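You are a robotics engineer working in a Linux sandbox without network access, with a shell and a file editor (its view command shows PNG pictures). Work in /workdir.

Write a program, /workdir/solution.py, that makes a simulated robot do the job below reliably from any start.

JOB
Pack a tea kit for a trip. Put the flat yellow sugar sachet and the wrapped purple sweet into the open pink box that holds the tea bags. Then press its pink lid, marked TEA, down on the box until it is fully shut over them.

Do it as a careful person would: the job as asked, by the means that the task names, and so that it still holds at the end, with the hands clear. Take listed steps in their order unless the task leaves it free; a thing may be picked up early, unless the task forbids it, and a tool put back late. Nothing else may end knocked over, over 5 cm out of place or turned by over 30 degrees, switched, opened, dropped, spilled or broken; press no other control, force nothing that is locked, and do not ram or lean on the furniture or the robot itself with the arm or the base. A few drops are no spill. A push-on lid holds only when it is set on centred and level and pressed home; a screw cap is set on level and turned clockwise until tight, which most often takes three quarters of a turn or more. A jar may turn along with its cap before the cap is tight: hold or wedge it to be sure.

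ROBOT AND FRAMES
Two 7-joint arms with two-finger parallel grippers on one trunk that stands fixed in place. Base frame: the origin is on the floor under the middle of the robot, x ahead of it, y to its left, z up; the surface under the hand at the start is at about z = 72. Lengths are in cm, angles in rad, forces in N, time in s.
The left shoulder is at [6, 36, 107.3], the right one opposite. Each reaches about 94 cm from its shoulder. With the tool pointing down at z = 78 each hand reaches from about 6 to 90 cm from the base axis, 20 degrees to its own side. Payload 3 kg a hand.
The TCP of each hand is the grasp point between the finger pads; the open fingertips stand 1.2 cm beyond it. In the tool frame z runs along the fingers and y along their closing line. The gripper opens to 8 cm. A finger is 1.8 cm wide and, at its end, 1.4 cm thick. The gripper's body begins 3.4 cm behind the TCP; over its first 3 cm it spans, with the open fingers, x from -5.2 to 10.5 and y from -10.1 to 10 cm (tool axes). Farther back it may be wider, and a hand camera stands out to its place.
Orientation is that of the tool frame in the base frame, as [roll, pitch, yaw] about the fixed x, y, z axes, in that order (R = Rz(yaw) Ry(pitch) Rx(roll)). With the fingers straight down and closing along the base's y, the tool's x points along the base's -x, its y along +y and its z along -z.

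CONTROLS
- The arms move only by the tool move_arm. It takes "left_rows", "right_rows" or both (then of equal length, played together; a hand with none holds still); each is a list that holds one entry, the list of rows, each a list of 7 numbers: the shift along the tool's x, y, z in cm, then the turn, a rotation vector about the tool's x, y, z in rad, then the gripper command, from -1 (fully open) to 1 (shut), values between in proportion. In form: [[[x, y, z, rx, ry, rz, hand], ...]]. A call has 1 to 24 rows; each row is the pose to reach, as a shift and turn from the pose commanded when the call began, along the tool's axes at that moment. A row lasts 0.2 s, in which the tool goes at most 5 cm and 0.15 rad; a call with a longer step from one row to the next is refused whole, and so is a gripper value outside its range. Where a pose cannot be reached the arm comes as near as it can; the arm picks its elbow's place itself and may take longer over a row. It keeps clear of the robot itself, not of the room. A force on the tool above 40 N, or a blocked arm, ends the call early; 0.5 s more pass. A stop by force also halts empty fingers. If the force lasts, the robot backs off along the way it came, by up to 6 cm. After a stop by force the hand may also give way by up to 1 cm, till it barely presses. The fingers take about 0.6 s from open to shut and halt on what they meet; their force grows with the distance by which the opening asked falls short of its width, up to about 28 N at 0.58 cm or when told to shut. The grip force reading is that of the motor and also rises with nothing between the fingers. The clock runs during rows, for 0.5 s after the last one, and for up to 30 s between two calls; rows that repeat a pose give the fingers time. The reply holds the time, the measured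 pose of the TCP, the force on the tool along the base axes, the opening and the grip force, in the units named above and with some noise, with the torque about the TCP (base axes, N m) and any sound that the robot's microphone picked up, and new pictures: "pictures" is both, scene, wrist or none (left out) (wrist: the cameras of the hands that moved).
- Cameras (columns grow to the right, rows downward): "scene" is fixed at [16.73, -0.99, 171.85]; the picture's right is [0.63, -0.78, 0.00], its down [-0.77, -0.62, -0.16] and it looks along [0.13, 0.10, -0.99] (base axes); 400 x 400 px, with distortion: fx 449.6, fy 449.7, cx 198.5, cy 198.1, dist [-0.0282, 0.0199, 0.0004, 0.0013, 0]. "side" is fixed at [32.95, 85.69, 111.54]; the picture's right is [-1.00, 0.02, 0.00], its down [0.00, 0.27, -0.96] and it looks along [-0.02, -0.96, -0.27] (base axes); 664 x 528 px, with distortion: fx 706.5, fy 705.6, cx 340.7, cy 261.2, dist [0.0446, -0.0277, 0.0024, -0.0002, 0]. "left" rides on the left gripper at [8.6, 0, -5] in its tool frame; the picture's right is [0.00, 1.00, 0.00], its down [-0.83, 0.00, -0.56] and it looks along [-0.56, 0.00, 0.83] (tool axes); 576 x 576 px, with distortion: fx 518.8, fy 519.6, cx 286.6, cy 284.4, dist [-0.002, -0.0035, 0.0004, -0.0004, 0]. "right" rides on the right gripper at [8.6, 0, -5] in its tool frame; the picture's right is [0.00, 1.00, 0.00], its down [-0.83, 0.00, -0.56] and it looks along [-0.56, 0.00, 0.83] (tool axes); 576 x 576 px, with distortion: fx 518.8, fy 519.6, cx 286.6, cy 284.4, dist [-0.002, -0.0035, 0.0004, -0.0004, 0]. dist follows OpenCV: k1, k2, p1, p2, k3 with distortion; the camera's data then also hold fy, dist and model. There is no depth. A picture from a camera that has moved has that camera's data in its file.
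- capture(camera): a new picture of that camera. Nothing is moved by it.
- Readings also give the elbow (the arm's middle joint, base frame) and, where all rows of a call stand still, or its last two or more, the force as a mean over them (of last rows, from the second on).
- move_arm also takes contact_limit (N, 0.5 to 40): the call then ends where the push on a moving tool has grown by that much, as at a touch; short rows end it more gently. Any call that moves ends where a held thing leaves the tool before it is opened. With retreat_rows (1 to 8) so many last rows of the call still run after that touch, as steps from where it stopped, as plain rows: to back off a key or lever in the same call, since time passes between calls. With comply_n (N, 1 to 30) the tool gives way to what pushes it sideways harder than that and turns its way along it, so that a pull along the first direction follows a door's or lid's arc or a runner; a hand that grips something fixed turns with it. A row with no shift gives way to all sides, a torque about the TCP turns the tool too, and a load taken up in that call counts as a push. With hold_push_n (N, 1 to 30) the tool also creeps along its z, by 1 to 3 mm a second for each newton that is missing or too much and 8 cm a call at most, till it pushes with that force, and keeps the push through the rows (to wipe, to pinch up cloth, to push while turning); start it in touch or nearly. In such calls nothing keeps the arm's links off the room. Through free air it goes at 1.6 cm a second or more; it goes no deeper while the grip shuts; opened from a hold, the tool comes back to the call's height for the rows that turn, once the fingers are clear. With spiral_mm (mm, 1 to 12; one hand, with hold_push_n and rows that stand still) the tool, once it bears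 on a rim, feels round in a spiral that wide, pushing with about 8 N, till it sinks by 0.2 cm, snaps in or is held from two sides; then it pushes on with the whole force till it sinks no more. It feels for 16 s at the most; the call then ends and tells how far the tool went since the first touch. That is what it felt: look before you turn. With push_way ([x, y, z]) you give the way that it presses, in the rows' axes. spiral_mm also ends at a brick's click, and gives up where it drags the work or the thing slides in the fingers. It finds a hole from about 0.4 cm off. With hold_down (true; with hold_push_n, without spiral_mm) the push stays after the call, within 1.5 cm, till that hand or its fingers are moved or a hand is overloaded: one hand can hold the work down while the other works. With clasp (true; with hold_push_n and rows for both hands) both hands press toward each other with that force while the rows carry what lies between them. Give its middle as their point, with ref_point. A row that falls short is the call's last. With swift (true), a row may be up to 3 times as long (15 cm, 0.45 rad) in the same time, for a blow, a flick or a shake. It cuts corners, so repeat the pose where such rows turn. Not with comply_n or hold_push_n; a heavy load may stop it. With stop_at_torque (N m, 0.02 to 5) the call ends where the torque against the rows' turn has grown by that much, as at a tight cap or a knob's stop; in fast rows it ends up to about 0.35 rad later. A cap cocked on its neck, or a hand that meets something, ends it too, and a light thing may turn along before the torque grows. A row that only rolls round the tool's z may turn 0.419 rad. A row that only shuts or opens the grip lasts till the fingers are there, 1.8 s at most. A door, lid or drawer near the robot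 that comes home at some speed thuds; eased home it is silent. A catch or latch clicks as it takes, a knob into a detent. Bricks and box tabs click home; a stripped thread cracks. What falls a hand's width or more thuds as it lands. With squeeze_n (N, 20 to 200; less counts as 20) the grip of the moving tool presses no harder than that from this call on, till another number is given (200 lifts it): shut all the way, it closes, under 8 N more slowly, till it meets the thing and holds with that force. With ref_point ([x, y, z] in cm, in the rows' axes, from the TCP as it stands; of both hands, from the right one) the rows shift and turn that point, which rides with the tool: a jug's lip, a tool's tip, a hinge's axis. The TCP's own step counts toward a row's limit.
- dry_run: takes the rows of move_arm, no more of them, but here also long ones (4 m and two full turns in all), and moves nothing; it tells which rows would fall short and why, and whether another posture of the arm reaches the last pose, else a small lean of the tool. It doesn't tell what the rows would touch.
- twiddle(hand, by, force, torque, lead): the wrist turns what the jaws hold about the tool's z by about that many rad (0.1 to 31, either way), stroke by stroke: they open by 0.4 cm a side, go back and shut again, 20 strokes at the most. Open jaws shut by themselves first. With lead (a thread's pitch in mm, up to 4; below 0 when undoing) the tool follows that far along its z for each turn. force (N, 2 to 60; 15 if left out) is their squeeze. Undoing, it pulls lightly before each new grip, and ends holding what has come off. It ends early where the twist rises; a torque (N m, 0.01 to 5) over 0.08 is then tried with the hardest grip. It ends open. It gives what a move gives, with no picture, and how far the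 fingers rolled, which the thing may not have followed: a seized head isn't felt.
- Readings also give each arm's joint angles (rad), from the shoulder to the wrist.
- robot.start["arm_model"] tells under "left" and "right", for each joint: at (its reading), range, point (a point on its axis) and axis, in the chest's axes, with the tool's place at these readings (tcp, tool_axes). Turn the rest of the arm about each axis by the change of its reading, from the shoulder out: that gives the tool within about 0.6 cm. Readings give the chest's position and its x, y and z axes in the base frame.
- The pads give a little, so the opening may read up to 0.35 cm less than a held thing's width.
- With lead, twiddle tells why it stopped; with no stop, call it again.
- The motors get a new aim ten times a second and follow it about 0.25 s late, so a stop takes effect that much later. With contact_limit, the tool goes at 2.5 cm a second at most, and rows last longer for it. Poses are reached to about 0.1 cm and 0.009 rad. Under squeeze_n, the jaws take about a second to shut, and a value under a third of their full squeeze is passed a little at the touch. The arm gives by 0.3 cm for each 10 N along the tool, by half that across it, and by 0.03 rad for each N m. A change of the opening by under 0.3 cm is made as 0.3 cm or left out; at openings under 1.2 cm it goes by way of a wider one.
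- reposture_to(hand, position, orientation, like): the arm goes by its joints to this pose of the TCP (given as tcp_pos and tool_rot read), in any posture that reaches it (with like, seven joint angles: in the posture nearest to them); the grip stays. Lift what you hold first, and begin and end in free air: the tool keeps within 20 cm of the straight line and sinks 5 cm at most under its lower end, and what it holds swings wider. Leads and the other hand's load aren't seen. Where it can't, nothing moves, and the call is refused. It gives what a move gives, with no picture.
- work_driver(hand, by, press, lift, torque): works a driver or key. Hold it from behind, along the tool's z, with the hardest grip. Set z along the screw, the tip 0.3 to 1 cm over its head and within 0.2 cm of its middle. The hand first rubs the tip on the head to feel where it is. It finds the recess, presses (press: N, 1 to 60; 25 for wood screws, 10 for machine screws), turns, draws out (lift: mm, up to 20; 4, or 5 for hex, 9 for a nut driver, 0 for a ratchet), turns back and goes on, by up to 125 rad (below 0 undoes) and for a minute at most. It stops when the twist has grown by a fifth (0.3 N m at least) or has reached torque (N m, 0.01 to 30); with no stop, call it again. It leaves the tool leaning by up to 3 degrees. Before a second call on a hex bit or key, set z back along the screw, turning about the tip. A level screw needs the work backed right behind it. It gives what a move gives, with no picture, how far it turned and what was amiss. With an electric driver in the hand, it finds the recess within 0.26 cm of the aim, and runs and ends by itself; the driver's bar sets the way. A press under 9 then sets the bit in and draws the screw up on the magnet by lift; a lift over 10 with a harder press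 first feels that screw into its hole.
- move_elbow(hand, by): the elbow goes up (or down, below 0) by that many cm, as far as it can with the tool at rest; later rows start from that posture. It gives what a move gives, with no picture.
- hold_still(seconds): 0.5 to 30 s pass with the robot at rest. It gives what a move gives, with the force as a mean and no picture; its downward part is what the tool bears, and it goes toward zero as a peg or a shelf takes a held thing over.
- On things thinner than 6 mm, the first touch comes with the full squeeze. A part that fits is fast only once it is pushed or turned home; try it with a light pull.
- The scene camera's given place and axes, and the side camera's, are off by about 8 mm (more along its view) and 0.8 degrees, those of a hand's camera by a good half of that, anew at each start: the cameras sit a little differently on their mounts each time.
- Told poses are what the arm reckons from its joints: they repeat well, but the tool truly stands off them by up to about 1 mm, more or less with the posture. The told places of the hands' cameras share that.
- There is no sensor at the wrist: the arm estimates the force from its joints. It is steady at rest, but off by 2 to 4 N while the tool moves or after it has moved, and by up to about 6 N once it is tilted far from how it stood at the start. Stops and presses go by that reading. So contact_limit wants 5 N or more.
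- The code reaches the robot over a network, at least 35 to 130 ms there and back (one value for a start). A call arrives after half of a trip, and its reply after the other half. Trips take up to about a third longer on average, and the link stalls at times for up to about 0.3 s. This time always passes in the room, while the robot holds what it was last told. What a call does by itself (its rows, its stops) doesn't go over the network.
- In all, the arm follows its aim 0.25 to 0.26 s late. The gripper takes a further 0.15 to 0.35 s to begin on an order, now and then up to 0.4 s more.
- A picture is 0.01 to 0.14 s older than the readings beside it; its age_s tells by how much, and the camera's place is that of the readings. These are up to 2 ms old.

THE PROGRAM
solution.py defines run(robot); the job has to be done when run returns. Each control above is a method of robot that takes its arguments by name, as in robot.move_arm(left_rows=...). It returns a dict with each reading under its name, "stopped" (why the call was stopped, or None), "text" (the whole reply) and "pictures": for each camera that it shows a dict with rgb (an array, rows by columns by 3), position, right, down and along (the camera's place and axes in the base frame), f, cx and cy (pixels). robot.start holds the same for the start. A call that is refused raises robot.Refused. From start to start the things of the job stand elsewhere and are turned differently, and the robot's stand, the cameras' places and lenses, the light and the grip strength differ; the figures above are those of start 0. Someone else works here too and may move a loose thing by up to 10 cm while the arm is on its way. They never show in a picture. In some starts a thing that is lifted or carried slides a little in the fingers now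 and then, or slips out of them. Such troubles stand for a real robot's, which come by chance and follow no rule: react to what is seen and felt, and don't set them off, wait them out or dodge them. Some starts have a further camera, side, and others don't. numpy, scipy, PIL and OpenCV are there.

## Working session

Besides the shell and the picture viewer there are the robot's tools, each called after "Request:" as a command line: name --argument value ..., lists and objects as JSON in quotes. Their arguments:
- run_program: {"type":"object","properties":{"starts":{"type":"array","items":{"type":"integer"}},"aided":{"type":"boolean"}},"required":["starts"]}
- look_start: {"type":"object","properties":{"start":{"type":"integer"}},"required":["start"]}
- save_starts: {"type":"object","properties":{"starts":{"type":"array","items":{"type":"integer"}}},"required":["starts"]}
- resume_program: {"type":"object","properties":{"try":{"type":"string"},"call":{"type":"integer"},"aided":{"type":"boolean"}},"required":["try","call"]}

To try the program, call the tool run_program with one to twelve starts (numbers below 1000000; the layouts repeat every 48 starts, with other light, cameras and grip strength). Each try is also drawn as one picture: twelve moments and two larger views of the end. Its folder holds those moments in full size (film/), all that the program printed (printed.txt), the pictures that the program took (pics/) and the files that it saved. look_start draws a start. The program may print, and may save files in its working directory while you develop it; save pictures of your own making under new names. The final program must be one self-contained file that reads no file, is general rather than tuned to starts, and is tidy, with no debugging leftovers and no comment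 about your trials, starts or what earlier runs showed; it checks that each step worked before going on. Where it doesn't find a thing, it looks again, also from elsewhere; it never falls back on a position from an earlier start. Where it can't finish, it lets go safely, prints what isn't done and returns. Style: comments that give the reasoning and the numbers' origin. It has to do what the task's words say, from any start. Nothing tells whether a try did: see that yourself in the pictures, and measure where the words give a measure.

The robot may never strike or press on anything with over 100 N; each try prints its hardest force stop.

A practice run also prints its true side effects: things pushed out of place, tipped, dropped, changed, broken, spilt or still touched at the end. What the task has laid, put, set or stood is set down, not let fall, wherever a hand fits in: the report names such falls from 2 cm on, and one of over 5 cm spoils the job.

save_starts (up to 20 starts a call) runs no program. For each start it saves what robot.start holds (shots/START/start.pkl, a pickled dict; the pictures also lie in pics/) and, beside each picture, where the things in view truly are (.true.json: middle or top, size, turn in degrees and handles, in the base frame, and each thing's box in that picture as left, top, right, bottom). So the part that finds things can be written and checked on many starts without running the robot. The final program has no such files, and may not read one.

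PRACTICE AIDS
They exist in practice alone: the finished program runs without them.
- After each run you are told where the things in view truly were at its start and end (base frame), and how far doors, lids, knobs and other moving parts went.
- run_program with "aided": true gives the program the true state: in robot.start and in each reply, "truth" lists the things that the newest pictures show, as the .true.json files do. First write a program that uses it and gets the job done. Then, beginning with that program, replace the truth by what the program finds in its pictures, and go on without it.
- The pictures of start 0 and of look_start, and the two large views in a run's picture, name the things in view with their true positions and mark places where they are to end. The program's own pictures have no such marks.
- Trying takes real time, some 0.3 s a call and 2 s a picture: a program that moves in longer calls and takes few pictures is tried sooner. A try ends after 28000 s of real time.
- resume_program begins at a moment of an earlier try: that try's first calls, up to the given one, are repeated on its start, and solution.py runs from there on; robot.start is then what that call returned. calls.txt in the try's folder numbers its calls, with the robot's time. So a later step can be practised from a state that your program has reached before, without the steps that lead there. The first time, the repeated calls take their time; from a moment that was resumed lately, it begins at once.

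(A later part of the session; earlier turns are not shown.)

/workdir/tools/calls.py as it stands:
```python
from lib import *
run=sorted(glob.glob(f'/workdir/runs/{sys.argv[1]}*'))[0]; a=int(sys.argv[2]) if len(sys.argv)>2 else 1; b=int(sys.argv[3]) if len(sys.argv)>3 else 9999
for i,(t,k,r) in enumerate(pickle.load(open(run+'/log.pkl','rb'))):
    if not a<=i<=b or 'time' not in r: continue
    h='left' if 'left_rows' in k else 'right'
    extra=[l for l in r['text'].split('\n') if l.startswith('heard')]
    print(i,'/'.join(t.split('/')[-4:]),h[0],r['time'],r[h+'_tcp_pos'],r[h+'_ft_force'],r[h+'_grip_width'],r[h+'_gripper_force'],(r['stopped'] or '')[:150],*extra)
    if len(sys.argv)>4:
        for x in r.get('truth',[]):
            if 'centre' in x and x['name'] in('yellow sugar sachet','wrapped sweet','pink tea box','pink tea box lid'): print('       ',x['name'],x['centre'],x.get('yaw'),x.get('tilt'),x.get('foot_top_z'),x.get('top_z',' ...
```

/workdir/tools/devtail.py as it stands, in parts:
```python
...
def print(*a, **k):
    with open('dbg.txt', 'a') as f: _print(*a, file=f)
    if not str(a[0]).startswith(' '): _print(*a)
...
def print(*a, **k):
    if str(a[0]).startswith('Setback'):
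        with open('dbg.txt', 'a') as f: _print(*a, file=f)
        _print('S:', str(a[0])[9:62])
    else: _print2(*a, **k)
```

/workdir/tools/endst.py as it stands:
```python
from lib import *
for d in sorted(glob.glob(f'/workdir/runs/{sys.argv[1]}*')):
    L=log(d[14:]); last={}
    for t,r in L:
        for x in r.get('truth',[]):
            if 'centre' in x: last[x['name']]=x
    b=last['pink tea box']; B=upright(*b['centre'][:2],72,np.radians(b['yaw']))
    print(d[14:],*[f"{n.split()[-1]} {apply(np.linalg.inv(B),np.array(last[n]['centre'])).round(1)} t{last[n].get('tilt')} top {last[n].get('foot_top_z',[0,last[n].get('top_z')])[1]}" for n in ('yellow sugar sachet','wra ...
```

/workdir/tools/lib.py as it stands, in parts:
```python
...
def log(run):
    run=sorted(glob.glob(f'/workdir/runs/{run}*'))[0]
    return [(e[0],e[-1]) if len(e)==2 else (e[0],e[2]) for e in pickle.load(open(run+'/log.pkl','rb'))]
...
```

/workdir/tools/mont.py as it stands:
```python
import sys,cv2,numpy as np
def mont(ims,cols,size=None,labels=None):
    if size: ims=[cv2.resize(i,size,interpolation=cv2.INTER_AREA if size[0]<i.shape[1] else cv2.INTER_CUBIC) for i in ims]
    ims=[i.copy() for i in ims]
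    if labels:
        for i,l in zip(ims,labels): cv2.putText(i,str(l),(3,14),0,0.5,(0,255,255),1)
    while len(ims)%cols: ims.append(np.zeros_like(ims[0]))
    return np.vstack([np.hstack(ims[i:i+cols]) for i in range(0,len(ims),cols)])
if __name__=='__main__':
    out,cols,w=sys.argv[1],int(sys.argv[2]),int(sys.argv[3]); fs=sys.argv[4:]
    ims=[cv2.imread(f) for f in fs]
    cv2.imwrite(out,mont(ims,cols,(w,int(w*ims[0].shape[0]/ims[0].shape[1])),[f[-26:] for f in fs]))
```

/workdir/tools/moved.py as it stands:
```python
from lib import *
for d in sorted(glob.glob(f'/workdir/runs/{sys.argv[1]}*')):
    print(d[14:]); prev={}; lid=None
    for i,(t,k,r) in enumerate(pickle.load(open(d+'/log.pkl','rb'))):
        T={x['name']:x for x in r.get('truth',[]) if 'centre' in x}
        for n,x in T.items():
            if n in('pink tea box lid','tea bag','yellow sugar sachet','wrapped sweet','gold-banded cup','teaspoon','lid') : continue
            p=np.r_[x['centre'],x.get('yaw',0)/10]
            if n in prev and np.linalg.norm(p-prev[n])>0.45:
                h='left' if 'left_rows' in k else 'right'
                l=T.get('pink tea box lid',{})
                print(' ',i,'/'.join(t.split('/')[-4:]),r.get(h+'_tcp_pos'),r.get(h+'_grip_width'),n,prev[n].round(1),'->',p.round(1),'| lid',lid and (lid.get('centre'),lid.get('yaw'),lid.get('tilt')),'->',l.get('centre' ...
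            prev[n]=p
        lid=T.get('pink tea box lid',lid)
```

Request:
run_program --starts '[10,14,16,17,18,19,21,22,23,24,25,26]' --aided true

```text
start 10: the program ran to its end; ended at 265 s after 140 calls; force stops 0; side effects: none; picture: runs/021_start10/film.png
truly, at the start (base frame, cm): yellow sugar sachet middle [40.0, -10.0, 72.3]; pink tea box top [27.3, 21.0, 72.3], turned -162.0 degrees; wrapped sweet middle [53.2, 9.8, 72.5], turned 24.0 degrees; pink tea box middle [27.3, 21.0, 74.3], turned -162.0 degrees; pink sugar box lid middle [61.5, -5.0, 76.5], turned 28.0 degrees; pink tea box lid middle [39.0, 29.0, 72.5], turned -90.0 degrees; gold-banded cup middle [56.6, 17.6, 75.5], turned 175.0 degrees; pink sugar box middle [61.5, -5.0, 74.3], turned 28.0 degrees; gold-banded cup middle [54.2, 27.9, 75.5], turned 165.0 degrees; tea bag middle [27.3, 21.0, 74.4]; tea bag middle [27.3, 21.0, 73.6]; tea bag middle [27.3, 21.0, 72.8]; black napkin holder middle [72.5, 11.5, 75.7], turned -140.0 degrees; sponge middle [57.0, -28.0, 73.6]; small paper scrap middle [70.4, 42.7, 72.1], its own corners [[69.9, 43.8, 72.1], [69.9, 41.6, 72.1], [70.9, 41.6, 72.1], [70.9, 43.8, 72.0]], 100% lying open; kettle base contact middle [81.5, -8.0, 74.6], slid to -0.0 (shut 0.0, open 0.4)
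truly, at the end (base frame, cm): yellow sugar sachet middle [27.2, 21.1, 75.1]; pink tea box top [27.2, 21.1, 72.3], turned -162.0 degrees; wrapped sweet middle [25.3, 21.6, 75.4], turned 79.0 degrees; pink tea box middle [27.2, 21.1, 74.3], turned -162.0 degrees; teaspoon middle [60.0, -46.0, 72.7], turned 3.0 degrees; gold-banded cup middle [54.2, 27.9, 75.5], turned 165.0 degrees
truly, parts that move: kettle base contact slides from 0 (shut) to 4 (open) mm: -0 at the start, -0 to -0 on the way, -0 at the end
Done: the sachet and the sweet are in the tea box and its lid is shut.

start 14: the program ran to its end; ended at 248 s after 134 calls; force stops 0; side effects: none; picture: runs/021_start14/film.png
truly, at the start (base frame, cm): yellow sugar sachet middle [40.0, -10.0, 72.3]; pink tea box top [27.9, 12.9, 72.3], turned -109.0 degrees; wrapped sweet middle [34.5, 2.7, 72.5], turned 61.0 degrees; pink tea box middle [27.9, 12.9, 74.3], turned -109.0 degrees; pink sugar box lid middle [61.5, -5.0, 76.5], turned 28.0 degrees; pink sugar box middle [61.5, -5.0, 74.3], turned 28.0 degrees; gold-banded cup middle [56.6, 17.6, 75.5], turned 175.0 degrees; gold-banded cup middle [54.2, 27.8, 75.5], turned 165.0 degrees; lid middle [70.0, -31.0, 93.0], turned -90.0 degrees; sponge middle [57.0, -28.0, 73.6]; tea bag middle [27.9, 12.9, 74.4]; pink tea box lid middle [39.0, 29.0, 72.5], turned -90.0 degrees; black napkin holder middle [72.5, 11.5, 75.7], turned -140.0 degrees; water bottle middle [70.0, -31.0, 82.6], turned -90.0 degrees; kettle base contact middle [81.5, -8.0, 74.6], slid to -0.0 (shut 0.0, open 0.4); black kettle base middle [81.5, -8.0, 73.2], turned -90.0 degrees
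truly, at the end (base frame, cm): yellow sugar sachet middle [27.8, 12.9, 75.1]; pink tea box top [27.9, 12.9, 72.3], turned -109.0 degrees; wrapped sweet middle [26.3, 11.6, 75.3], turned 132.0 degrees; pink tea box middle [27.9, 12.9, 74.3], turned -109.0 degrees; teaspoon middle [60.0, -46.0, 72.7], turned 3.0 degrees; teaspoon middle [59.0, -41.0, 72.7], turned -1.0 degrees; lid middle [70.0, -31.0, 93.0], turned -90.0 degrees; gold-banded cup middle [54.2, 27.8, 75.5], turned 165.0 degrees
truly, parts that move: kettle base contact slides from 0 (shut) to 4 (open) mm: -0 at the start, -0 to -0 on the way, -0 at the end
Done: the sachet and the sweet are in the tea box and its lid is shut.

start 16: the program ran to its end; ended at 255 s after 136 calls; force stops 0; side effects: none; picture: runs/021_start16/film.png
truly, at the start (base frame, cm): yellow sugar sachet middle [55.0, -15.0, 72.3]; pink tea box top [43.0, 12.5, 72.3], turned -24.0 degrees; wrapped sweet middle [56.3, 10.3, 72.5], turned -152.0 degrees; pink tea box middle [43.0, 12.5, 74.3], turned -24.0 degrees; pink tea box lid middle [54.0, 24.0, 72.5], turned -90.0 degrees; tea bag middle [43.0, 12.5, 74.4]; tea bag middle [43.0, 12.5, 73.6]; tea bag middle [43.0, 12.5, 72.8]; gold-banded cup middle [69.2, 22.9, 75.5], turned 165.0 degrees; gold-banded cup middle [71.6, 12.6, 75.5], turned 175.0 degrees
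truly, at the end (base frame, cm): yellow sugar sachet middle [43.1, 12.4, 75.1]; pink tea box top [43.1, 12.4, 72.3], turned -25.0 degrees; wrapped sweet middle [44.1, 10.7, 75.4], turned -151.0 degrees; pink tea box middle [43.1, 12.4, 74.3], turned -25.0 degrees
truly, parts that move: kettle base contact slides from 0 (shut) to 4 (open) mm: -0 at the start, -0 to -0 on the way, -0 at the end
Done: the sachet and the sweet are in the tea box and its lid is shut.

start 17: the program ran to its end; ended at 333 s after 188 calls; force stops 0; side effects: none; picture: runs/021_start17/film.png
truly, at the start (base frame, cm): yellow sugar sachet middle [40.0, -10.0, 72.3]; pink tea box top [28.9, -0.9, 72.3], turned -128.0 degrees; wrapped sweet middle [29.8, 12.6, 72.5], turned -76.0 degrees; pink tea box middle [28.9, -0.9, 74.3], turned -128.0 degrees; pink sugar box lid middle [61.5, -5.0, 76.5], turned 28.0 degrees; gold-banded cup middle [54.2, 27.8, 75.5], turned 165.0 degrees; pink sugar box middle [61.5, -5.0, 74.3], turned 28.0 degrees; small paper scrap middle [70.4, 42.7, 72.1], its own corners [[69.9, 43.8, 72.1], [69.9, 41.6, 72.1], [70.9, 41.6, 72.1], [70.9, 43.8, 72.0]], 100% lying open; pink tea box lid middle [39.0, 29.0, 72.5], turned -90.0 degrees; water bottle middle [70.0, -31.0, 82.6], turned -90.0 degrees; sponge middle [57.0, -28.0, 73.6]; gold-banded cup middle [56.6, 17.6, 75.5], turned 175.0 degrees; kettle base contact middle [81.5, -8.0, 74.6], slid to -0.0 (shut 0.0, open 0.4); tea bag middle [28.9, -0.9, 74.4]; black napkin holder middle [72.5, 11.5, 75.7], turned -140.0 degrees; black kettle base middle [81.5, -8.0, 73.2], turned -90.0 degrees
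truly, at the end (base frame, cm): yellow sugar sachet middle [28.9, -0.8, 75.1]; pink tea box top [28.9, -0.8, 72.3], turned -128.0 degrees; wrapped sweet middle [26.8, -1.6, 75.0], turned -93.0 degrees; pink tea box middle [28.9, -0.8, 74.3], turned -128.0 degrees; teaspoon middle [60.0, -46.0, 72.7], turned 3.0 degrees; teaspoon middle [59.0, -41.0, 72.7], turned -1.0 degrees; lid middle [70.0, -31.0, 93.0], turned -90.0 degrees; gold-banded cup middle [54.2, 27.8, 75.5], turned 165.0 degrees
truly, parts that move: kettle base contact slides from 0 (shut) to 4 (open) mm: -0 at the start, -0 to -0 on the way, -0 at the end
S: the sachet is not in the fingers.
Done: the sachet and the sweet are in the tea box and its lid is shut.

start 18: the program ran to its end; ended at 401 s after 205 calls; force stops 0; side effects: none; picture: runs/021_start18/film.png
truly, at the start (base frame, cm): yellow sugar sachet middle [40.0, -5.0, 72.3]; pink tea box top [32.9, 13.6, 72.3], turned -169.0 degrees; wrapped sweet middle [50.9, 14.7, 72.5], turned 138.0 degrees; pink tea box middle [32.9, 13.6, 74.3], turned -169.0 degrees; pink tea box lid middle [39.0, 34.0, 72.5], turned -90.0 degrees; pink sugar box lid middle [61.5, 0.0, 76.5], turned 28.0 degrees; gold-banded cup middle [54.2, 32.9, 75.5], turned 165.0 degrees; pink sugar box middle [61.5, 0.0, 74.3], turned 28.0 degrees; tea bag middle [32.9, 13.6, 74.4]; gold-banded cup middle [56.6, 22.6, 75.5], turned 175.0 degrees; sponge middle [57.0, -23.0, 73.6]; water bottle middle [70.0, -26.0, 82.6], turned -90.0 degrees; small paper scrap middle [70.4, 47.7, 72.1], its own corners [[69.9, 48.8, 72.1], [69.9, 46.6, 72.1], [70.9, 46.6, 72.1], [70.9, 48.8, 72.0]], 100% lying open; black napkin holder middle [72.5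, 16.5, 75.7], turned -140.0 degrees
truly, at the end (base frame, cm): yellow sugar sachet middle [32.9, 13.4, 75.1]; pink tea box top [33.0, 13.4, 72.3], turned -170.0 degrees; wrapped sweet middle [31.1, 14.2, 75.3], turned 71.0 degrees; pink tea box middle [33.0, 13.4, 74.3], turned -170.0 degrees; gold-banded cup middle [54.2, 32.9, 75.5], turned 165.0 degrees; teaspoon middle [60.0, -41.0, 72.7], turned 3.0 degrees; teaspoon middle [59.0, -36.0, 72.7], turned -1.0 degrees; small paper scrap middle [70.4, 47.7, 72.1], its own corners [[69.9, 48.8, 72.1], [69.9, 46.6, 72.1], [70.9, 46.6, 72.1], [70.9, 48.8, 72.0]], 100% lying open
truly, parts that move: kettle base contact slides from 0 (shut) to 4 (open) mm: -0 at the start, -0 to -0 on the way, -0 at the end
S: something is in the way beside the sweet.
S: the sweet had to be moved to a better place first.
Done: the sachet and the sweet are in the tea box and its lid is shut.

start 19: the program ran to its end; ended at 263 s after 146 calls; force stops 0; side effects: none; picture: runs/021_start19/film.png
truly, at the start (base frame, cm): yellow sugar sachet middle [45.0, -15.0, 72.3]; pink tea box top [34.9, 10.1, 72.3], turned -37.0 degrees; wrapped sweet middle [34.6, -1.0, 72.5], turned -71.0 degrees; pink tea box middle [34.9, 10.1, 74.3], turned -37.0 degrees; pink tea box lid middle [44.0, 24.0, 72.5], turned -90.0 degrees; gold-banded cup middle [59.2, 22.8, 75.5], turned 165.0 degrees; pink sugar box lid middle [66.5, -10.0, 76.5], turned 28.0 degrees; tea bag middle [34.9, 10.1, 74.4]; water bottle middle [75.0, -36.0, 82.6], turned -90.0 degrees; gold-banded cup middle [61.6, 12.6, 75.5], turned 175.0 degrees; pink sugar box middle [66.5, -10.0, 74.3], turned 28.0 degrees; sponge middle [62.0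, -33.0, 73.6]; kettle base contact middle [86.5, -13.0, 74.6], slid to -0.0 (shut 0.0, open 0.4); black kettle base middle [86.5, -13.0, 73.2], turned -90.0 degrees; black kettle base cord middle [87.4, -34.6, 72.9]; small paper scrap middle [75.4, 37.7, 72.1], its own corners [[74.9, 38.8, 72.1], [74.9, 36.6, 72.1], [75.9, 36.6, 72.1], [75.9, 38.8, 72.0]], 100% lying open
truly, at the end (base frame, cm): yellow sugar sachet middle [35.0, 10.0, 75.1]; pink tea box top [35.0, 10.1, 72.3], turned -37.0 degrees; wrapped sweet middle [35.7, 8.2, 75.4], turned -162.0 degrees; pink tea box middle [35.0, 10.1, 74.3], turned -37.0 degrees; teaspoon middle [65.0, -51.0, 72.7], turned 3.0 degrees; teaspoon middle [64.0, -46.0, 72.7], turned -1.0 degrees; sponge middle [62.0, -33.0, 73.6]
truly, parts that move: kettle base contact slides from 0 (shut) to 4 (open) mm: -0 at the start, -0 to -0 on the way, -0 at the end
Done: the sachet and the sweet are in the tea box and its lid is shut.

start 21: the program ran to its end; ended at 251 s after 141 calls; force stops 0; side effects: none; picture: runs/021_start21/film.png
truly, at the start (base frame, cm): yellow sugar sachet middle [45.0, -10.0, 72.3]; pink tea box top [33.5, 2.0, 72.3], turned 91.0 degrees; wrapped sweet middle [37.8, -22.5, 72.5], turned -45.0 degrees; pink tea box middle [33.5, 2.0, 74.3], turned 91.0 degrees; lid middle [75.0, -31.0, 93.0], turned -90.0 degrees; water bottle middle [75.0, -31.0, 82.6], turned -90.0 degrees; gold-banded cup middle [59.2, 27.8, 75.5], turned 165.0 degrees; gold-banded cup middle [61.6, 17.6, 75.5], turned 175.0 degrees; pink sugar box lid middle [66.5, -5.0, 76.5], turned 28.0 degrees; sponge middle [62.0, -28.0, 73.6]; pink sugar box middle [66.5, -5.0, 74.3], turned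 28.0 degrees; pink tea box lid middle [44.0, 29.0, 72.5], turned -90.0 degrees; teaspoon middle [64.0, -41.0, 72.7], turned -1.0 degrees; kettle base contact middle [86.5, -8.0, 74.6], slid to -0.0 (shut 0.0, open 0.4); black napkin holder middle [77.5, 11.5, 75.7], turned -140.0 degrees; black kettle base cord middle [87.4, -29.6, 72.9]
truly, at the end (base frame, cm): yellow sugar sachet middle [33.6, 1.9, 75.1]; pink tea box top [33.5, 2.0, 72.3], turned 91.0 degrees; wrapped sweet middle [32.4, 0.4, 75.4], turned -25.0 degrees; pink tea box middle [33.5, 2.0, 74.3], turned 91.0 degrees; teaspoon middle [65.0, -46.0, 72.7], turned 3.0 degrees; teaspoon middle [64.0, -41.0, 72.7], turned -1.0 degrees
truly, parts that move: kettle base contact slides from 0 (shut) to 4 (open) mm: -0 at the start, -0 to -0 on the way, -0 at the end; socket switch turns from 0 (shut) to 14 (open) degrees: 0 at the start, 0 to 0 on the way, 0 at the end
Done: the sachet and the sweet are in the tea box and its lid is shut.

start 22: the program ran to its end; ended at 250 s after 143 calls; force stops 0; side effects: none; picture: runs/021_start22/film.png
truly, at the start (base frame, cm): yellow sugar sachet middle [40.0, -15.0, 72.3]; pink tea box top [31.8, 9.2, 72.3], turned 30.0 degrees; wrapped sweet middle [30.0, 0.2, 72.5], turned -64.0 degrees; pink tea box middle [31.8, 9.2, 74.3], turned 30.0 degrees; pink sugar box lid middle [61.5, -10.0, 76.5], turned 28.0 degrees; pink tea box lid middle [39.0, 24.0, 72.5], turned -90.0 degrees; gold-banded cup middle [54.2, 22.9, 75.5], turned 165.0 degrees; pink sugar box middle [61.5, -10.0, 74.3], turned 28.0 degrees; gold-banded cup middle [56.6, 12.6, 75.5], turned 175.0 degrees; tea bag middle [31.8, 9.2, 74.4]; tea bag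 middle [31.8, 9.2, 73.6]; tea bag middle [31.8, 9.2, 72.8]; black napkin holder middle [72.5, 6.5, 75.7], turned -140.0 degrees; small paper scrap middle [70.4, 37.7, 72.1], its own corners [[69.9, 38.8, 72.1], [69.9, 36.6, 72.1], [70.9, 36.6, 72.1], [70.9, 38.8, 72.0]], 100% lying open; sponge middle [57.0, -33.0, 73.6]; water bottle middle [70.0, -36.0, 82.6], turned -90.0 degrees
truly, at the end (base frame, cm): yellow sugar sachet middle [31.7, 9.1, 75.1]; pink tea box top [31.8, 9.1, 72.3], turned 30.0 degrees; wrapped sweet middle [29.8, 9.2, 75.4], turned -94.0 degrees; pink tea box middle [31.8, 9.1, 74.3], turned 30.0 degrees; teaspoon middle [60.0, -51.0, 72.7], turned 3.0 degrees; teaspoon middle [59.0, -46.0, 72.7], turned -1.0 degrees; sponge middle [57.0, -33.0, 73.6]; water bottle middle [70.0, -36.0, 82.6], turned -90.0 degrees
truly, parts that move: kettle base contact slides from 0 (shut) to 4 (open) mm: -0 at the start, -0 to -0 on the way, -0 at the end
Done: the sachet and the sweet are in the tea box and its lid is shut.

start 23: the program ran to its end; ended at 242 s after 136 calls; force stops 0; side effects: none; picture: runs/021_start23/film.png
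truly, at the start (base frame, cm): yellow sugar sachet middle [45.0, -15.0, 72.3]; pink tea box top [35.0, 5.4, 72.3], turned -146.0 degrees; wrapped sweet middle [29.8, -20.2, 72.5], turned 147.0 degrees; pink tea box middle [35.0, 5.4, 74.3], turned -146.0 degrees; pink sugar box lid middle [66.5, -10.0, 76.5], turned 28.0 degrees; sponge middle [62.0, -33.0, 73.6]; pink sugar box middle [66.5, -10.0, 74.3], turned 28.0 degrees; gold-banded cup middle [59.2, 22.9, 75.5], turned 165.0 degrees; gold-banded cup middle [61.6, 12.6, 75.5], turned 175.0 degrees; water bottle middle [75.0, -36.0, 82.6], turned -90.0 degrees; pink tea box lid middle [44.0, 24.0, 72.5], turned -90.0 degrees; tea bag middle [35.0, 5.4, 74.4]; tea bag middle [35.0, 5.4, 73.6]; tea bag middle [35.0, 5.4, 72.8]; teaspoon middle [64.0, -46.0, 72.7], turned -1.0 degrees; black napkin holder middle [77.5, 6.5, 75.7], turned -140.0 degrees
truly, at the end (base frame, cm): yellow sugar sachet middle [34.7, 5.6, 75.1]; pink tea box top [34.7, 5.6, 72.3], turned -147.0 degrees; wrapped sweet middle [32.4, 5.4, 75.2], turned 93.0 degrees; pink tea box middle [34.7, 5.6, 74.3], turned -147.0 degrees; teaspoon middle [65.0, -51.0, 72.7], turned 3.0 degrees; teaspoon middle [64.0, -46.0, 72.7], turned -1.0 degrees; lid middle [75.0, -36.0, 93.0], turned -90.0 degrees; sponge middle [62.0, -33.0, 73.6]
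Done: the sachet and the sweet are in the tea box and its lid is shut.

start 24: the program ran to its end; ended at 328 s after 172 calls; force stops 0; side effects: none; picture: runs/021_start24/film.png
truly, at the start (base frame, cm): yellow sugar sachet middle [40.0, -15.0, 72.3]; pink tea box top [30.7, 5.0, 72.3], turned 122.0 degrees; wrapped sweet middle [50.6, -16.7, 72.5], turned 57.0 degrees; pink tea box middle [30.7, 5.0, 74.3], turned 122.0 degrees; gold-banded cup middle [54.2, 22.8, 75.5], turned 165.0 degrees; lid middle [70.0, -36.0, 93.0], turned -90.0 degrees; pink tea box lid middle [39.0, 24.0, 72.5], turned -90.0 degrees; gold-banded cup middle [56.6, 12.6, 75.5], turned 175.0 degrees; pink sugar box lid middle [61.5, -10.0, 76.5], turned 28.0 degrees; pink sugar box middle [61.5, -10.0, 74.3], turned 28.0 degrees; water bottle middle [70.0, -36.0, 82.6], turned -90.0 degrees; tea bag middle [30.7, 5.0, 74.4]; sponge middle [57.0, -33.0, 73.6]; small paper scrap middle [70.4, 37.7, 72.1], its own corners [[69.9, 38.8, 72.1], [69.9, 36.6, 72.1], [70.9, 36.6, 72.1], [70.9, 38.8, 72.0]], 100% lying open; kettle base contact middle [81.5, -13.0, 74.6], slid to -0.0 (shut 0.0, open 0.4); black napkin holder middle [72.5, 6.5, 75.7], turned -140.0 degrees
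truly, at the end (base frame, cm): yellow sugar sachet middle [31.0, 5.0, 75.1]; pink tea box top [30.9, 5.1, 72.3], turned 122.0 degrees; wrapped sweet middle [31.0, 2.8, 75.2], turned 13.0 degrees; pink tea box middle [30.9, 5.1, 74.3], turned 122.0 degrees; teaspoon middle [60.0, -51.0, 72.7], turned 3.0 degrees; teaspoon middle [59.0, -46.0, 72.7], turned -1.0 degrees; lid middle [70.0, -36.0, 93.0], turned -90.0 degrees; sponge middle [57.0, -33.0, 73.6]; water bottle middle [70.0, -36.0, 82.6], turned -90.0 degrees; clear zip bag middle [68.1, 80.5, 72.9]
truly, parts that move: kettle base contact slides from 0 (shut) to 4 (open) mm: -0 at the start, -0 to -0 on the way, -0 at the end
S: the sachet is not in the fingers.
Done: the sachet and the sweet are in the tea box and its lid is shut.

start 25: the program ran to its end; ended at 328 s after 181 calls; force stops 0; side effects: none; picture: runs/021_start25/film.png
truly, at the start (base frame, cm): yellow sugar sachet middle [35.0, -10.0, 72.3]; pink tea box top [36.0, 16.1, 72.3], turned 102.0 degrees; wrapped sweet middle [22.8, 19.0, 72.5], turned -98.0 degrees; pink tea box middle [36.0, 16.1, 74.3], turned 102.0 degrees; pink sugar box lid middle [56.5, -5.0, 76.5], turned 28.0 degrees; gold-banded cup middle [49.2, 27.9, 75.5], turned 165.0 degrees; pink sugar box middle [56.5, -5.0, 74.3], turned 28.0 degrees; black napkin holder middle [67.5, 11.5, 75.7], turned -140.0 degrees; small paper scrap middle [65.4, 42.7, 72.1], its own corners [[64.9, 43.8, 72.1], [64.9, 41.6, 72.1], [65.9, 41.6, 72.1], [65.9, 43.8, 72.0]], 100% lying open; gold-banded cup middle [51.6, 17.6, 75.5], turned 175.0 degrees; pink tea box lid middle [34.0, 29.0, 72.5], turned -90.0 degrees; lid middle [65.0, -31.0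, 93.0], turned -90.0 degrees; kettle base contact middle [76.5, -8.0, 74.6], slid to -0.0 (shut 0.0, open 0.4); black kettle base middle [76.5, -8.0, 73.2], turned -90.0 degrees; tea bag middle [36.0, 16.1, 74.4]; water bottle middle [65.0, -31.0, 82.6], turned -90.0 degrees
truly, at the end (base frame, cm): yellow sugar sachet middle [36.0, 16.1, 75.1]; pink tea box top [36.1, 16.2, 72.3], turned 102.0 degrees; wrapped sweet middle [35.3, 14.5, 75.4], turned -18.0 degrees; pink tea box middle [36.1, 16.2, 74.3], turned 102.0 degrees; teaspoon middle [55.0, -46.0, 72.7], turned 3.0 degrees; teaspoon middle [54.0, -41.0, 72.7], turned -1.0 degrees; lid middle [65.0, -31.0, 93.0], turned -90.0 degrees; small paper scrap middle [65.4, 42.7, 72.1], its own corners [[64.9, 43.8, 72.1], [64.9, 41.6, 72.1], [65.9, 41.6, 72.1], [65.9, 43.8, 72.0]], 100% lying open; gold-banded cup middle [49.2, 27.9, 75.5], turned 165.0 degrees; water bottle middle [65.0, -31.0, 82.6], turned -90.0 degrees; sponge middle [52.0, -28.0, 73.6]; clear zip bag middle [63.1, 85.5, 72.9]; paper napkin middle [62.7, 85.4, 72.5], its own corners [[58.2, 90.7, 72.4], [59.9, 79.0, 72.5], [67.2, 80.0, 72.5], [65.6, 91.7, 72.5]], 100% lying open
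truly, parts that move: kettle base contact slides from 0 (shut) to 4 (open) mm: -0 at the start, -0 to -0 on the way, -0 at the end
S: the sachet is not in the fingers.
Done: the sachet and the sweet are in the tea box and its lid is shut.

start 26: the program ran to its end; ended at 264 s after 138 calls; force stops 0; side effects: none; picture: runs/021_start26/film.png
truly, at the start (base frame, cm): yellow sugar sachet middle [45.0, -10.0, 72.3]; pink tea box top [50.5, 11.7, 72.3], turned -70.0 degrees; wrapped sweet middle [49.1, -19.9, 72.5], turned 72.0 degrees; pink tea box middle [50.5, 11.7, 74.3], turned -70.0 degrees; gold-banded cup middle [59.2, 27.8, 75.5], turned 165.0 degrees; pink tea box lid middle [44.0, 29.0, 72.5], turned -90.0 degrees; pink sugar box lid middle [66.5, -5.0, 76.5], turned 28.0 degrees; gold-banded cup middle [61.6, 17.6, 75.5], turned 175.0 degrees; pink sugar box middle [66.5, -5.0, 74.3], turned 28.0 degrees; tea bag middle [50.5, 11.7, 74.4]; tea bag middle [50.5, 11.7, 73.6]; sponge middle [62.0, -28.0, 73.6]; water bottle middle [75.0, -31.0, 82.6], turned -90.0 degrees; small paper scrap middle [75.4, 42.7, 72.1], its own corners [[74.9, 43.8, 72.1], [74.9, 41.6, 72.1], [75.9, 41.6, 72.1], [75.9, 43.8, 72.0]], 100% lying open; kettle base contact middle [86.5, -8.0, 74.6], slid to -0.0 (shut 0.0, open 0.4); black napkin holder middle [77.5, 11.5, 75.7], turned -140.0 degrees
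truly, at the end (base frame, cm): yellow sugar sachet middle [50.4, 11.5, 75.1]; pink tea box top [50.3, 11.6, 72.3], turned -70.0 degrees; wrapped sweet middle [50.0, 9.4, 75.3], turned 164.0 degrees; pink tea box middle [50.3, 11.6, 74.3], turned -70.0 degrees; teaspoon middle [65.0, -46.0, 72.7], turned 3.0 degrees; teaspoon middle [64.0, -41.0, 72.7], turned -1.0 degrees
truly, parts that move: kettle base contact slides from 0 (shut) to 4 (open) mm: -0 at the start, -0 to -0 on the way, -0 at the end
Done: the sachet and the sweet are in the tea box and its lid is shut.
```

```bash
cd /workdir/tools; python3 endst.py 021; python3 moved.py 021; for s in 17 24 25; do echo == $s; grep -B8 -A6 "Setback" ../runs/021_start$s/dbg.txt; done; echo; grep -v "held\|  box\|look" ../runs/021_start18/dbg.txt
```

```text
021_start10 | sachet [ 0.  -0.   3.1] tNone top 75.6 | sweet [ 1.7 -1.1  3.4] t30 top 76.8 | lid [ 0.  -0.   4.5] t0 top 77.0
021_start14 | sachet [ 0.  -0.1  3.1] tNone top 75.7 | sweet [ 1.8 -1.1  3.3] t30 top 76.7 | lid [0.  0.  4.5] t0 top 77.0
021_start16 | sachet [ 0.  -0.   3.1] tNone top 75.6 | sweet [ 1.6 -1.1  3.4] t29 top 76.7 | lid [ 0.  -0.   4.5] t0 top 77.0
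021_start17 | sachet [ 0.  -0.   3.1] tNone top 75.6 | sweet [ 1.9 -1.2  3. ] t13 top 75.9 | lid [ 0.  -0.   4.5] t0 top 77.0
021_start18 | sachet [ 0.1 -0.   3.1] tNone top 75.7 | sweet [ 1.7 -1.1  3.3] t30 top 76.7 | lid [ 0.  -0.   4.5] t0 top 77.0
021_start19 | sachet [ 0.1 -0.1  3.1] tNone top 75.6 | sweet [ 1.7 -1.1  3.4] t31 top 76.7 | lid [-0.  -0.   4.5] t0 top 77.0
021_start21 | sachet [-0.1 -0.1  3.1] tNone top 75.6 | sweet [-1.6  1.1  3.4] t29 top 76.8 | lid [0.  0.  4.5] t0 top 77.0
021_start22 | sachet [-0.1  0.1  3.1] tNone top 75.6 | sweet [-1.7  1.1  3.4] t30 top 76.7 | lid [0.  0.  4.5] t0 top 77.0
021_start23 | sachet [0.  0.  3.1] tNone top 75.6 | sweet [ 2.  -1.1  3.2] t29 top 76.6 | lid [0.  0.  4.5] t0 top 77.0
021_start24 | sachet [-0.1 -0.   3.1] tNone top 75.6 | sweet [-2.   1.1  3.2] t29 top 76.7 | lid [-0.  -0.   4.5] t0 top 77.0
021_start25 | sachet [-0.1  0.1  3.1] tNone top 75.6 | sweet [-1.5  1.1  3.4] t30 top 76.8 | lid [0.  0.  4.5] t0 top 77.0
021_start26 | sachet [0.1 0.1 3.1] tNone top 75.6 | sweet [ 2.  -1.   3.3] t30 top 76.6 | lid [ 0.  -0.   4.5] t0 top 77.0
021_start10
021_start14
021_start16
021_start17
021_start18
021_start19
021_start21
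021_start22
021_start23
021_start24
021_start25
021_start26
== 17
  look sachet left [ 40.21 -10.33] (array([ 39.92, -10.08,  72.  ]), 35.2)
  survey sachet (array([ 39.98, -10.03,  72.2 ]), 35.0) 0
  grasp [0. 0.] 0.38
  again sachet [-0.02  -0.019  0.   ]
  again sachet [-0.045  0.008 -0.001]
  grip 1.1 1.7 [ 39.92 -10.11  73.35]
   held sachet 5.58 [-0.84  0.8 ] 1.161 0.98
  carry 14.6
Setback: the sachet is not in the fingers.
  look tea box left [28.88 -0.93] (array([28.88, -0.89, 72.  ]), 51.7)
   inside sachet [0. 0. 0. 0.] [0. 0. 0. 0.]
   inside sweet [0. 0. 0. 0.] [0. 0. 0. 0.]
  look sachet left [28.9  -0.99] (array([ 39.8 , -10.14,  72.  ]), 33.2)
  look sachet left [ 39.8  -10.14] (array([ 39.82, -10.11,  72.  ]), 33.5)
  survey sachet (array([ 39.86, -10.06,  72.2 ]), 33.1) 0
== 24
  look sachet left [ 39.94 -15.03] (array([ 39.94, -15.05,  72.  ]), 35.1)
  survey sachet (array([ 39.98, -15.01,  72.2 ]), 35.0) 0
  grasp [0. 0.] 0.38
  again sachet [-0.095 -0.022 -0.002]
  again sachet [0.021 0.016 0.001]
  grip 1.12 1.7 [ 39.96 -15.03  73.38]
   held sachet 5.49 [-0.86  0.79] 1.158 1.0
  carry 11.8
Setback: the sachet is not in the fingers.
  look tea box left [30.68  4.98] (array([30.64,  5.  , 72.  ]), 122.2)
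   inside sachet [0. 0. 0. 0.] [0. 0. 0. 0.]
   inside sweet [0. 0. 0. 0.] [0. 0. 0. 0.]
  look sachet left [30.75  4.92] (array([ 39.89, -15.15,  72.  ]), -145.8)
  look sachet left [ 39.89 -15.15] (array([ 39.8, -15.1,  72. ]), -145.6)
  survey sachet (array([ 39.81, -15.07,  72.  ]), -145.8) 0
== 25
  look sachet right [35.88 -9.84] (array([35.11, -9.94, 72.  ]), 35.5)
  survey sachet (array([35.02, -9.96, 72.2 ]), 35.7) 0
  grasp [0.   3.14] 0.38
  again sachet [ 0.028 -0.034 -0.003]
  again sachet [ 0.027  0.002 -0.001]
  grip 1.1 2.1 [35.11 -9.89 73.4 ]
   held sachet 5.41 [-0.74  0.87] 1.179 0.98
  carry -0.2
Setback: the sachet is not in the fingers.
  look tea box right [36.02 16.12] (array([35.99, 16.12, 72.  ]), 102.7)
   inside sachet [0. 0. 0. 0.] [0. 0. 0. 0.]
   inside sweet [0. 0. 0. 0.] [0. 0. 0. 0.]
  look sachet right [36.08 16.12] None
  look sachet right [33.58 -8.01] (array([35.34, -9.72, 72.  ]), 37.3)
  survey sachet (array([35.23, -9.77, 72.2 ]), 37.5) 0

  calib right [ 0.324 -0.19   0.001 -0.044 -0.223 -0.298  0.     0.008  0.003] [1.   1.   0.98 1.  ]
  mount right [8.98173, 0.06143, 5.27116, 1.87819, -1.88102, -0.56892]
  survey sachet (array([40.01, -5.05, 72.  ]), 34.9) 0
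  grasp [0.   3.14] 0.38
  again sachet [ 0.034 -0.005 -0.   ]
  again sachet [ 0.001  0.    -0.001]
  grip 1.15 1.5 [40.09 -5.01 73.39]
  carry 3.8
  down [33.   13.58 76.33] [-1.7  0.3  1.6]
   inside sachet [12.26 13.09 13.46 13.1 ] [0. 0. 0. 0.]
   inside sweet [0. 0. 0. 0.] [0. 0. 0. 0.]
  survey sweet (array([50.95, 14.61, 72.  ]), -41.4) 0
  grasp [ 0.  -0.5] 0.27
  again sweet [-0.007  0.002 -0.005]
  again sweet [-0.019  0.047 -0.007]
Setback: something is in the way beside the sweet.
  survey sweet (array([50.93, 14.64, 72.  ]), -41.5) 0
  grasp [ 0.  -0.9] 0.17
  again sweet [ 0.015  0.016 -0.013]
  again sweet [ 0.006  0.031 -0.002]
  grip 3.92 16.2 [50.96 14.7  73.34]
  aside [48.5  9. ] 2.38
  carry 7.2
Setback: the sweet had to be moved to a better place first.
  survey sweet (array([48.53,  9.09, 72.  ]), -7.3) 0
  grasp [0. 0.] 0.37
  again sweet [ 0.041  0.015 -0.001]
  again sweet [-0.02   0.017  0.021]
  grip 1.55 16.6 [48.53  9.12 73.37]
  carry 11.9
  down [31.37 14.23 76.78] [-2.   1.1 -0.3]
   inside sachet [12.   11.78 13.23 12.1 ] [0. 0. 0. 0.]
   inside sweet [3.76 4.9  3.5  4.81] [0. 0. 0. 0.]
  calib left [-0.38  -0.116  0.004  0.191  0.233  0.159 -0.004 -0.001 -0.003] [0.89 0.99 0.99 1.  ]
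  mount left [8.47816, 0.00715, 5.01875, 1.88364, -1.87547, -0.58365]
  survey lid (array([39.08, 33.9 , 72.  ]), 90.3) 4
  grasp [0. 0.] 0.39
  again lid [0.03  0.07  0.001]
  again lid [ 0.007 -0.019 -0.   ]
  grip 7.34 17.7 [39.01 33.91 73.32]
  carry 11.3
  aim [-0.045 -0.033 -0.02  -0.005  0.002  0.006]
  seat True [32.86 13.61 76.13] 0.004 [ 0.056  0.018 -0.002]
  press [32.87 13.62 75.97] True
  shut 0.99
Done: the sachet and the sweet are in the tea box and its lid is shut.
```

```bash
cd /workdir/tools; for s in 17 24 25; do echo == $s; python3 calls.py 021_start$s 25 70 t | grep -v "pink tea\|wrapped" | grep -A1 "pick/grip\|pick/rise\|carry_to\|pick/feel" | cut -c1-200 | grep -v '^--'; done; python3 - <<'EOF'
from lib import *
L=pickle.load(open('/workdir/runs/021_start17/log.pkl','rb'))
for i,(t,k,r) in enumerate(L):
    if 'pick/grip' in t:
        for j in (i,i+1,i+2): print(j,L[j][2]['text'][:900]); print([x for x in L[j][2]['truth'] if 'sachet' in x['name']])
        break
EOF
```

```text
== 17
35 fetch/pick/feel/follow l 67.0 [39.92, -10.11, 73.31] [0.0, -1.6, -0.9] 2.82 0.0 
        yellow sugar sachet [40.0, -10.0, 72.3] None None None 72.7
36 pick/grip/move/follow l 68.5 [39.92, -10.11, 73.35] [1.4, -1.1, 1.2] 1.1 1.7 
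        yellow sugar sachet [40.0, -10.0, 72.4] None None None 73.0
37 pick/rise_to/move/follow l 69.5 [39.93, -10.09, 74.37] [-1.0, -0.6, -1.2] 1.4 0.1 
        yellow sugar sachet [39.9, -10.0, 72.4] None None None 72.9
39 carry_to/travel/move/follow l 71.3 [39.89, -10.04, 78.88] [0.1, -1.0, -1.2] 1.4 0.1 
        yellow sugar sachet [39.9, -10.0, 72.4] None None None 72.9
40 line_up/carry_to/travel/follow l 73.2 [28.8, -1.52, 79.01] [1.2, -1.2, -0.8] 1.4 0.0 
        yellow sugar sachet [39.9, -10.0, 72.4] None None None 72.9
== 24
35 fetch/pick/feel/follow l 71.3 [39.95, -15.03, 73.33] [1.1, 0.3, 0.8] 2.83 0.0 
        yellow sugar sachet [40.0, -15.0, 72.3] None None None 72.7
36 pick/grip/move/follow l 72.8 [39.96, -15.03, 73.38] [0.8, -0.1, -0.6] 1.12 1.7 
        yellow sugar sachet [40.0, -15.0, 72.4] None None None 72.9
37 pick/rise_to/move/follow l 74.3 [39.93, -15.03, 74.36] [0.2, 0.7, -2.2] 1.41 0.1 
        yellow sugar sachet [39.9, -15.0, 72.4] None None None 72.9
39 carry_to/travel/move/follow l 76.0 [39.92, -14.95, 78.99] [0.7, 0.2, -2.1] 1.41 0.0 
        yellow sugar sachet [39.9, -15.0, 72.4] None None None 72.9
40 line_up/carry_to/travel/follow l 80.2 [31.21, 4.71, 79.09] [1.1, -0.9, -1.1] 1.41 0.1 
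        yellow sugar sachet [39.9, -15.0, 72.4] None None None 72.9
== 25
35 fetch/pick/feel/follow r 72.4 [35.11, -9.9, 73.39] [-0.3, -1.2, 0.9] 2.82 0.0 
        yellow sugar sachet [35.0, -10.0, 72.3] None None None 72.7
36 pick/grip/move/follow r 73.9 [35.11, -9.89, 73.4] [-0.3, -1.1, 1.0] 1.1 2.1 
        yellow sugar sachet [35.0, -10.0, 72.4] None None None 72.9
37 pick/rise_to/move/follow r 75.4 [35.11, -9.89, 74.35] [1.3, -0.5, -1.2] 1.4 0.1 
        yellow sugar sachet [35.2, -9.8, 72.4] None None None 72.9
39 carry_to/travel/move/follow r 77.4 [35.09, -9.98, 81.43] [1.5, 0.4, -0.1] 1.4 0.0 
        yellow sugar sachet [35.2, -9.8, 72.4] None None None 72.9
40 line_up/carry_to/travel/follow r 81.0 [35.8, 16.47, 81.43] [2.0, -0.5, 1.7] 1.4 0.1 
        yellow sugar sachet [35.2, -9.8, 72.4] None None None 72.9
36 time: 68.5
left_tcp_pos: [39.92, -10.11, 73.35]
left_tool_rot: [3.138, 0.003, 0.606]
left_ft_force: [1.4, -1.1, 1.2]
left_mean force: [0.59, -1.37, 0.13]
left_wrist_torque: [0.15, -0.04, -0.02]
left_grip_width: 1.1
left_gripper_force: 1.7
left_joint angles: [0.513, 0.744, 0.377, 2.042, -0.59, 0.457, -1.201]
left_elbow: [28.1, 20.1, 125.3]
right_tcp_pos: [40.65, -59.73, 101.95]
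right_tool_rot: [3.138, -0.002, 2.543]
right_ft_force: [-1.5, -3.1, -0.7]
right_mean force: [-1.51, -3.33, -0.83]
right_wrist_torque: [0.21, 0.03, -0.23]
right_grip_width: 8.0
right_gripper_force: 0.1
right_joint angles: [-0.175, -0.349, -0.421, 2.553, -0.171, 0.918, 0.131]
right_elbow: [1.79, -38.71, 139.61]
left joints allow a turn about the tool's z of: [2.793, -4.363]
chest position: [-0.0, -0.01, 107.31]
chest axes: [[1.0, 0.0, 0.0], [0.0, 1.0, 0.0], [0.0, 0.0, 1.0]]
[{'name': 'yellow sugar sachet', 'centre': [40.0, -10.0, 72.4], 'corners': [[44.0, -8.3, 72.3], [43.0, -6.9, 72.2], [36.0, -11.8, 72.3], [37.0, -13.2, 72.3]], 'top_z': 73.0}]
37 time: 69.5
left_tcp_pos: [39.93, -10.09, 74.37]
left_tool_rot: [3.138, 0.003, 0.606]
left_ft_force: [-1.0, -0.6, -1.2]
left_wrist_torque: [0.2, -0.3, -0.2]
left_grip_width: 1.4
left_gripper_force: 0.1
left_joint angles: [0.501, 0.721, 0.391, 2.054, -0.579, 0.469, -1.208]
left_elbow: [27.81, 20.5, 125.99]
right_tcp_pos: [40.65, -59.73, 101.95]
right_tool_rot: [3.138, -0.002, 2.543]
right_ft_force: [-1.5, -3.3, -0.9]
right_wrist_torque: [0.22, 0.04, -0.24]
right_grip_width: 8.0
right_gripper_force: 0.1
right_joint angles: [-0.175, -0.349, -0.421, 2.553, -0.171, 0.918, 0.131]
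right_elbow: [1.79, -38.71, 139.61]
left joints allow a turn about the tool's z of: [2.793, -4.363]
chest position: [-0.0, -0.01, 107.31]
chest axes: [[1.0, 0.0, 0.0], [0.0, 1.0, 0.0], [0.0, 0.0, 1.0]]
[{'name': 'yellow sugar sachet', 'centre': [39.9, -10.0, 72.4], 'corners': [[44.0, -8.4, 72.3], [43.0, -7.0, 72.3], [35.8, -11.7, 72.4], [36.8, -13.1, 72.4]], 'top_z': 72.9}]
38 time: 70.3
left_tcp_pos: [39.93, -10.09, 74.37]
left_tool_rot: [3.138, 0.003, 0.606]
left_ft_force: [-1.0, -0.6, -1.2]
left_mean force: [-1.04, -0.59, -1.15]
left_wrist_torque: [0.2, -0.3, -0.2]
left_grip_width: 1.4
left_gripper_force: 0.0
left_joint angles: [0.501, 0.721, 0.391, 2.054, -0.579, 0.471, -1.208]
left_elbow: [27.81, 20.5, 125.99]
right_tcp_pos: [40.65, -59.73, 101.95]
right_tool_rot: [3.138, -0.002, 2.543]
right_ft_force: [-1.4, -3.3, -0.8]
right_mean force: [-1.42, -3.34, -0.79]
right_wrist_torque: [0.23, 0.05, -0.23]
right_grip_width: 8.0
right_gripper_force: 0.1
right_joint angles: [-0.175, -0.349, -0.421, 2.553, -0.171, 0.918, 0.131]
right_elbow: [1.79, -38.71, 139.61]
left joints allow a turn about the tool's z of: [2.793, -4.363]
chest position: [-0.0, -0.01, 107.31]
chest axes: [[1.0, 0.0, 0.0], [0.0, 1.0, 0.0], [0.0, 0.0, 1.0]]
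[{'name': 'yellow sugar sachet', 'centre': [39.9, -10.0, 72.4], 'corners': [[44.0, -8.4, 72.3], [43.0, -7.0, 72.3], [35.8, -11.6, 72.4], [36.8, -13.1, 72.3]], 'top_z': 72.9}]
```

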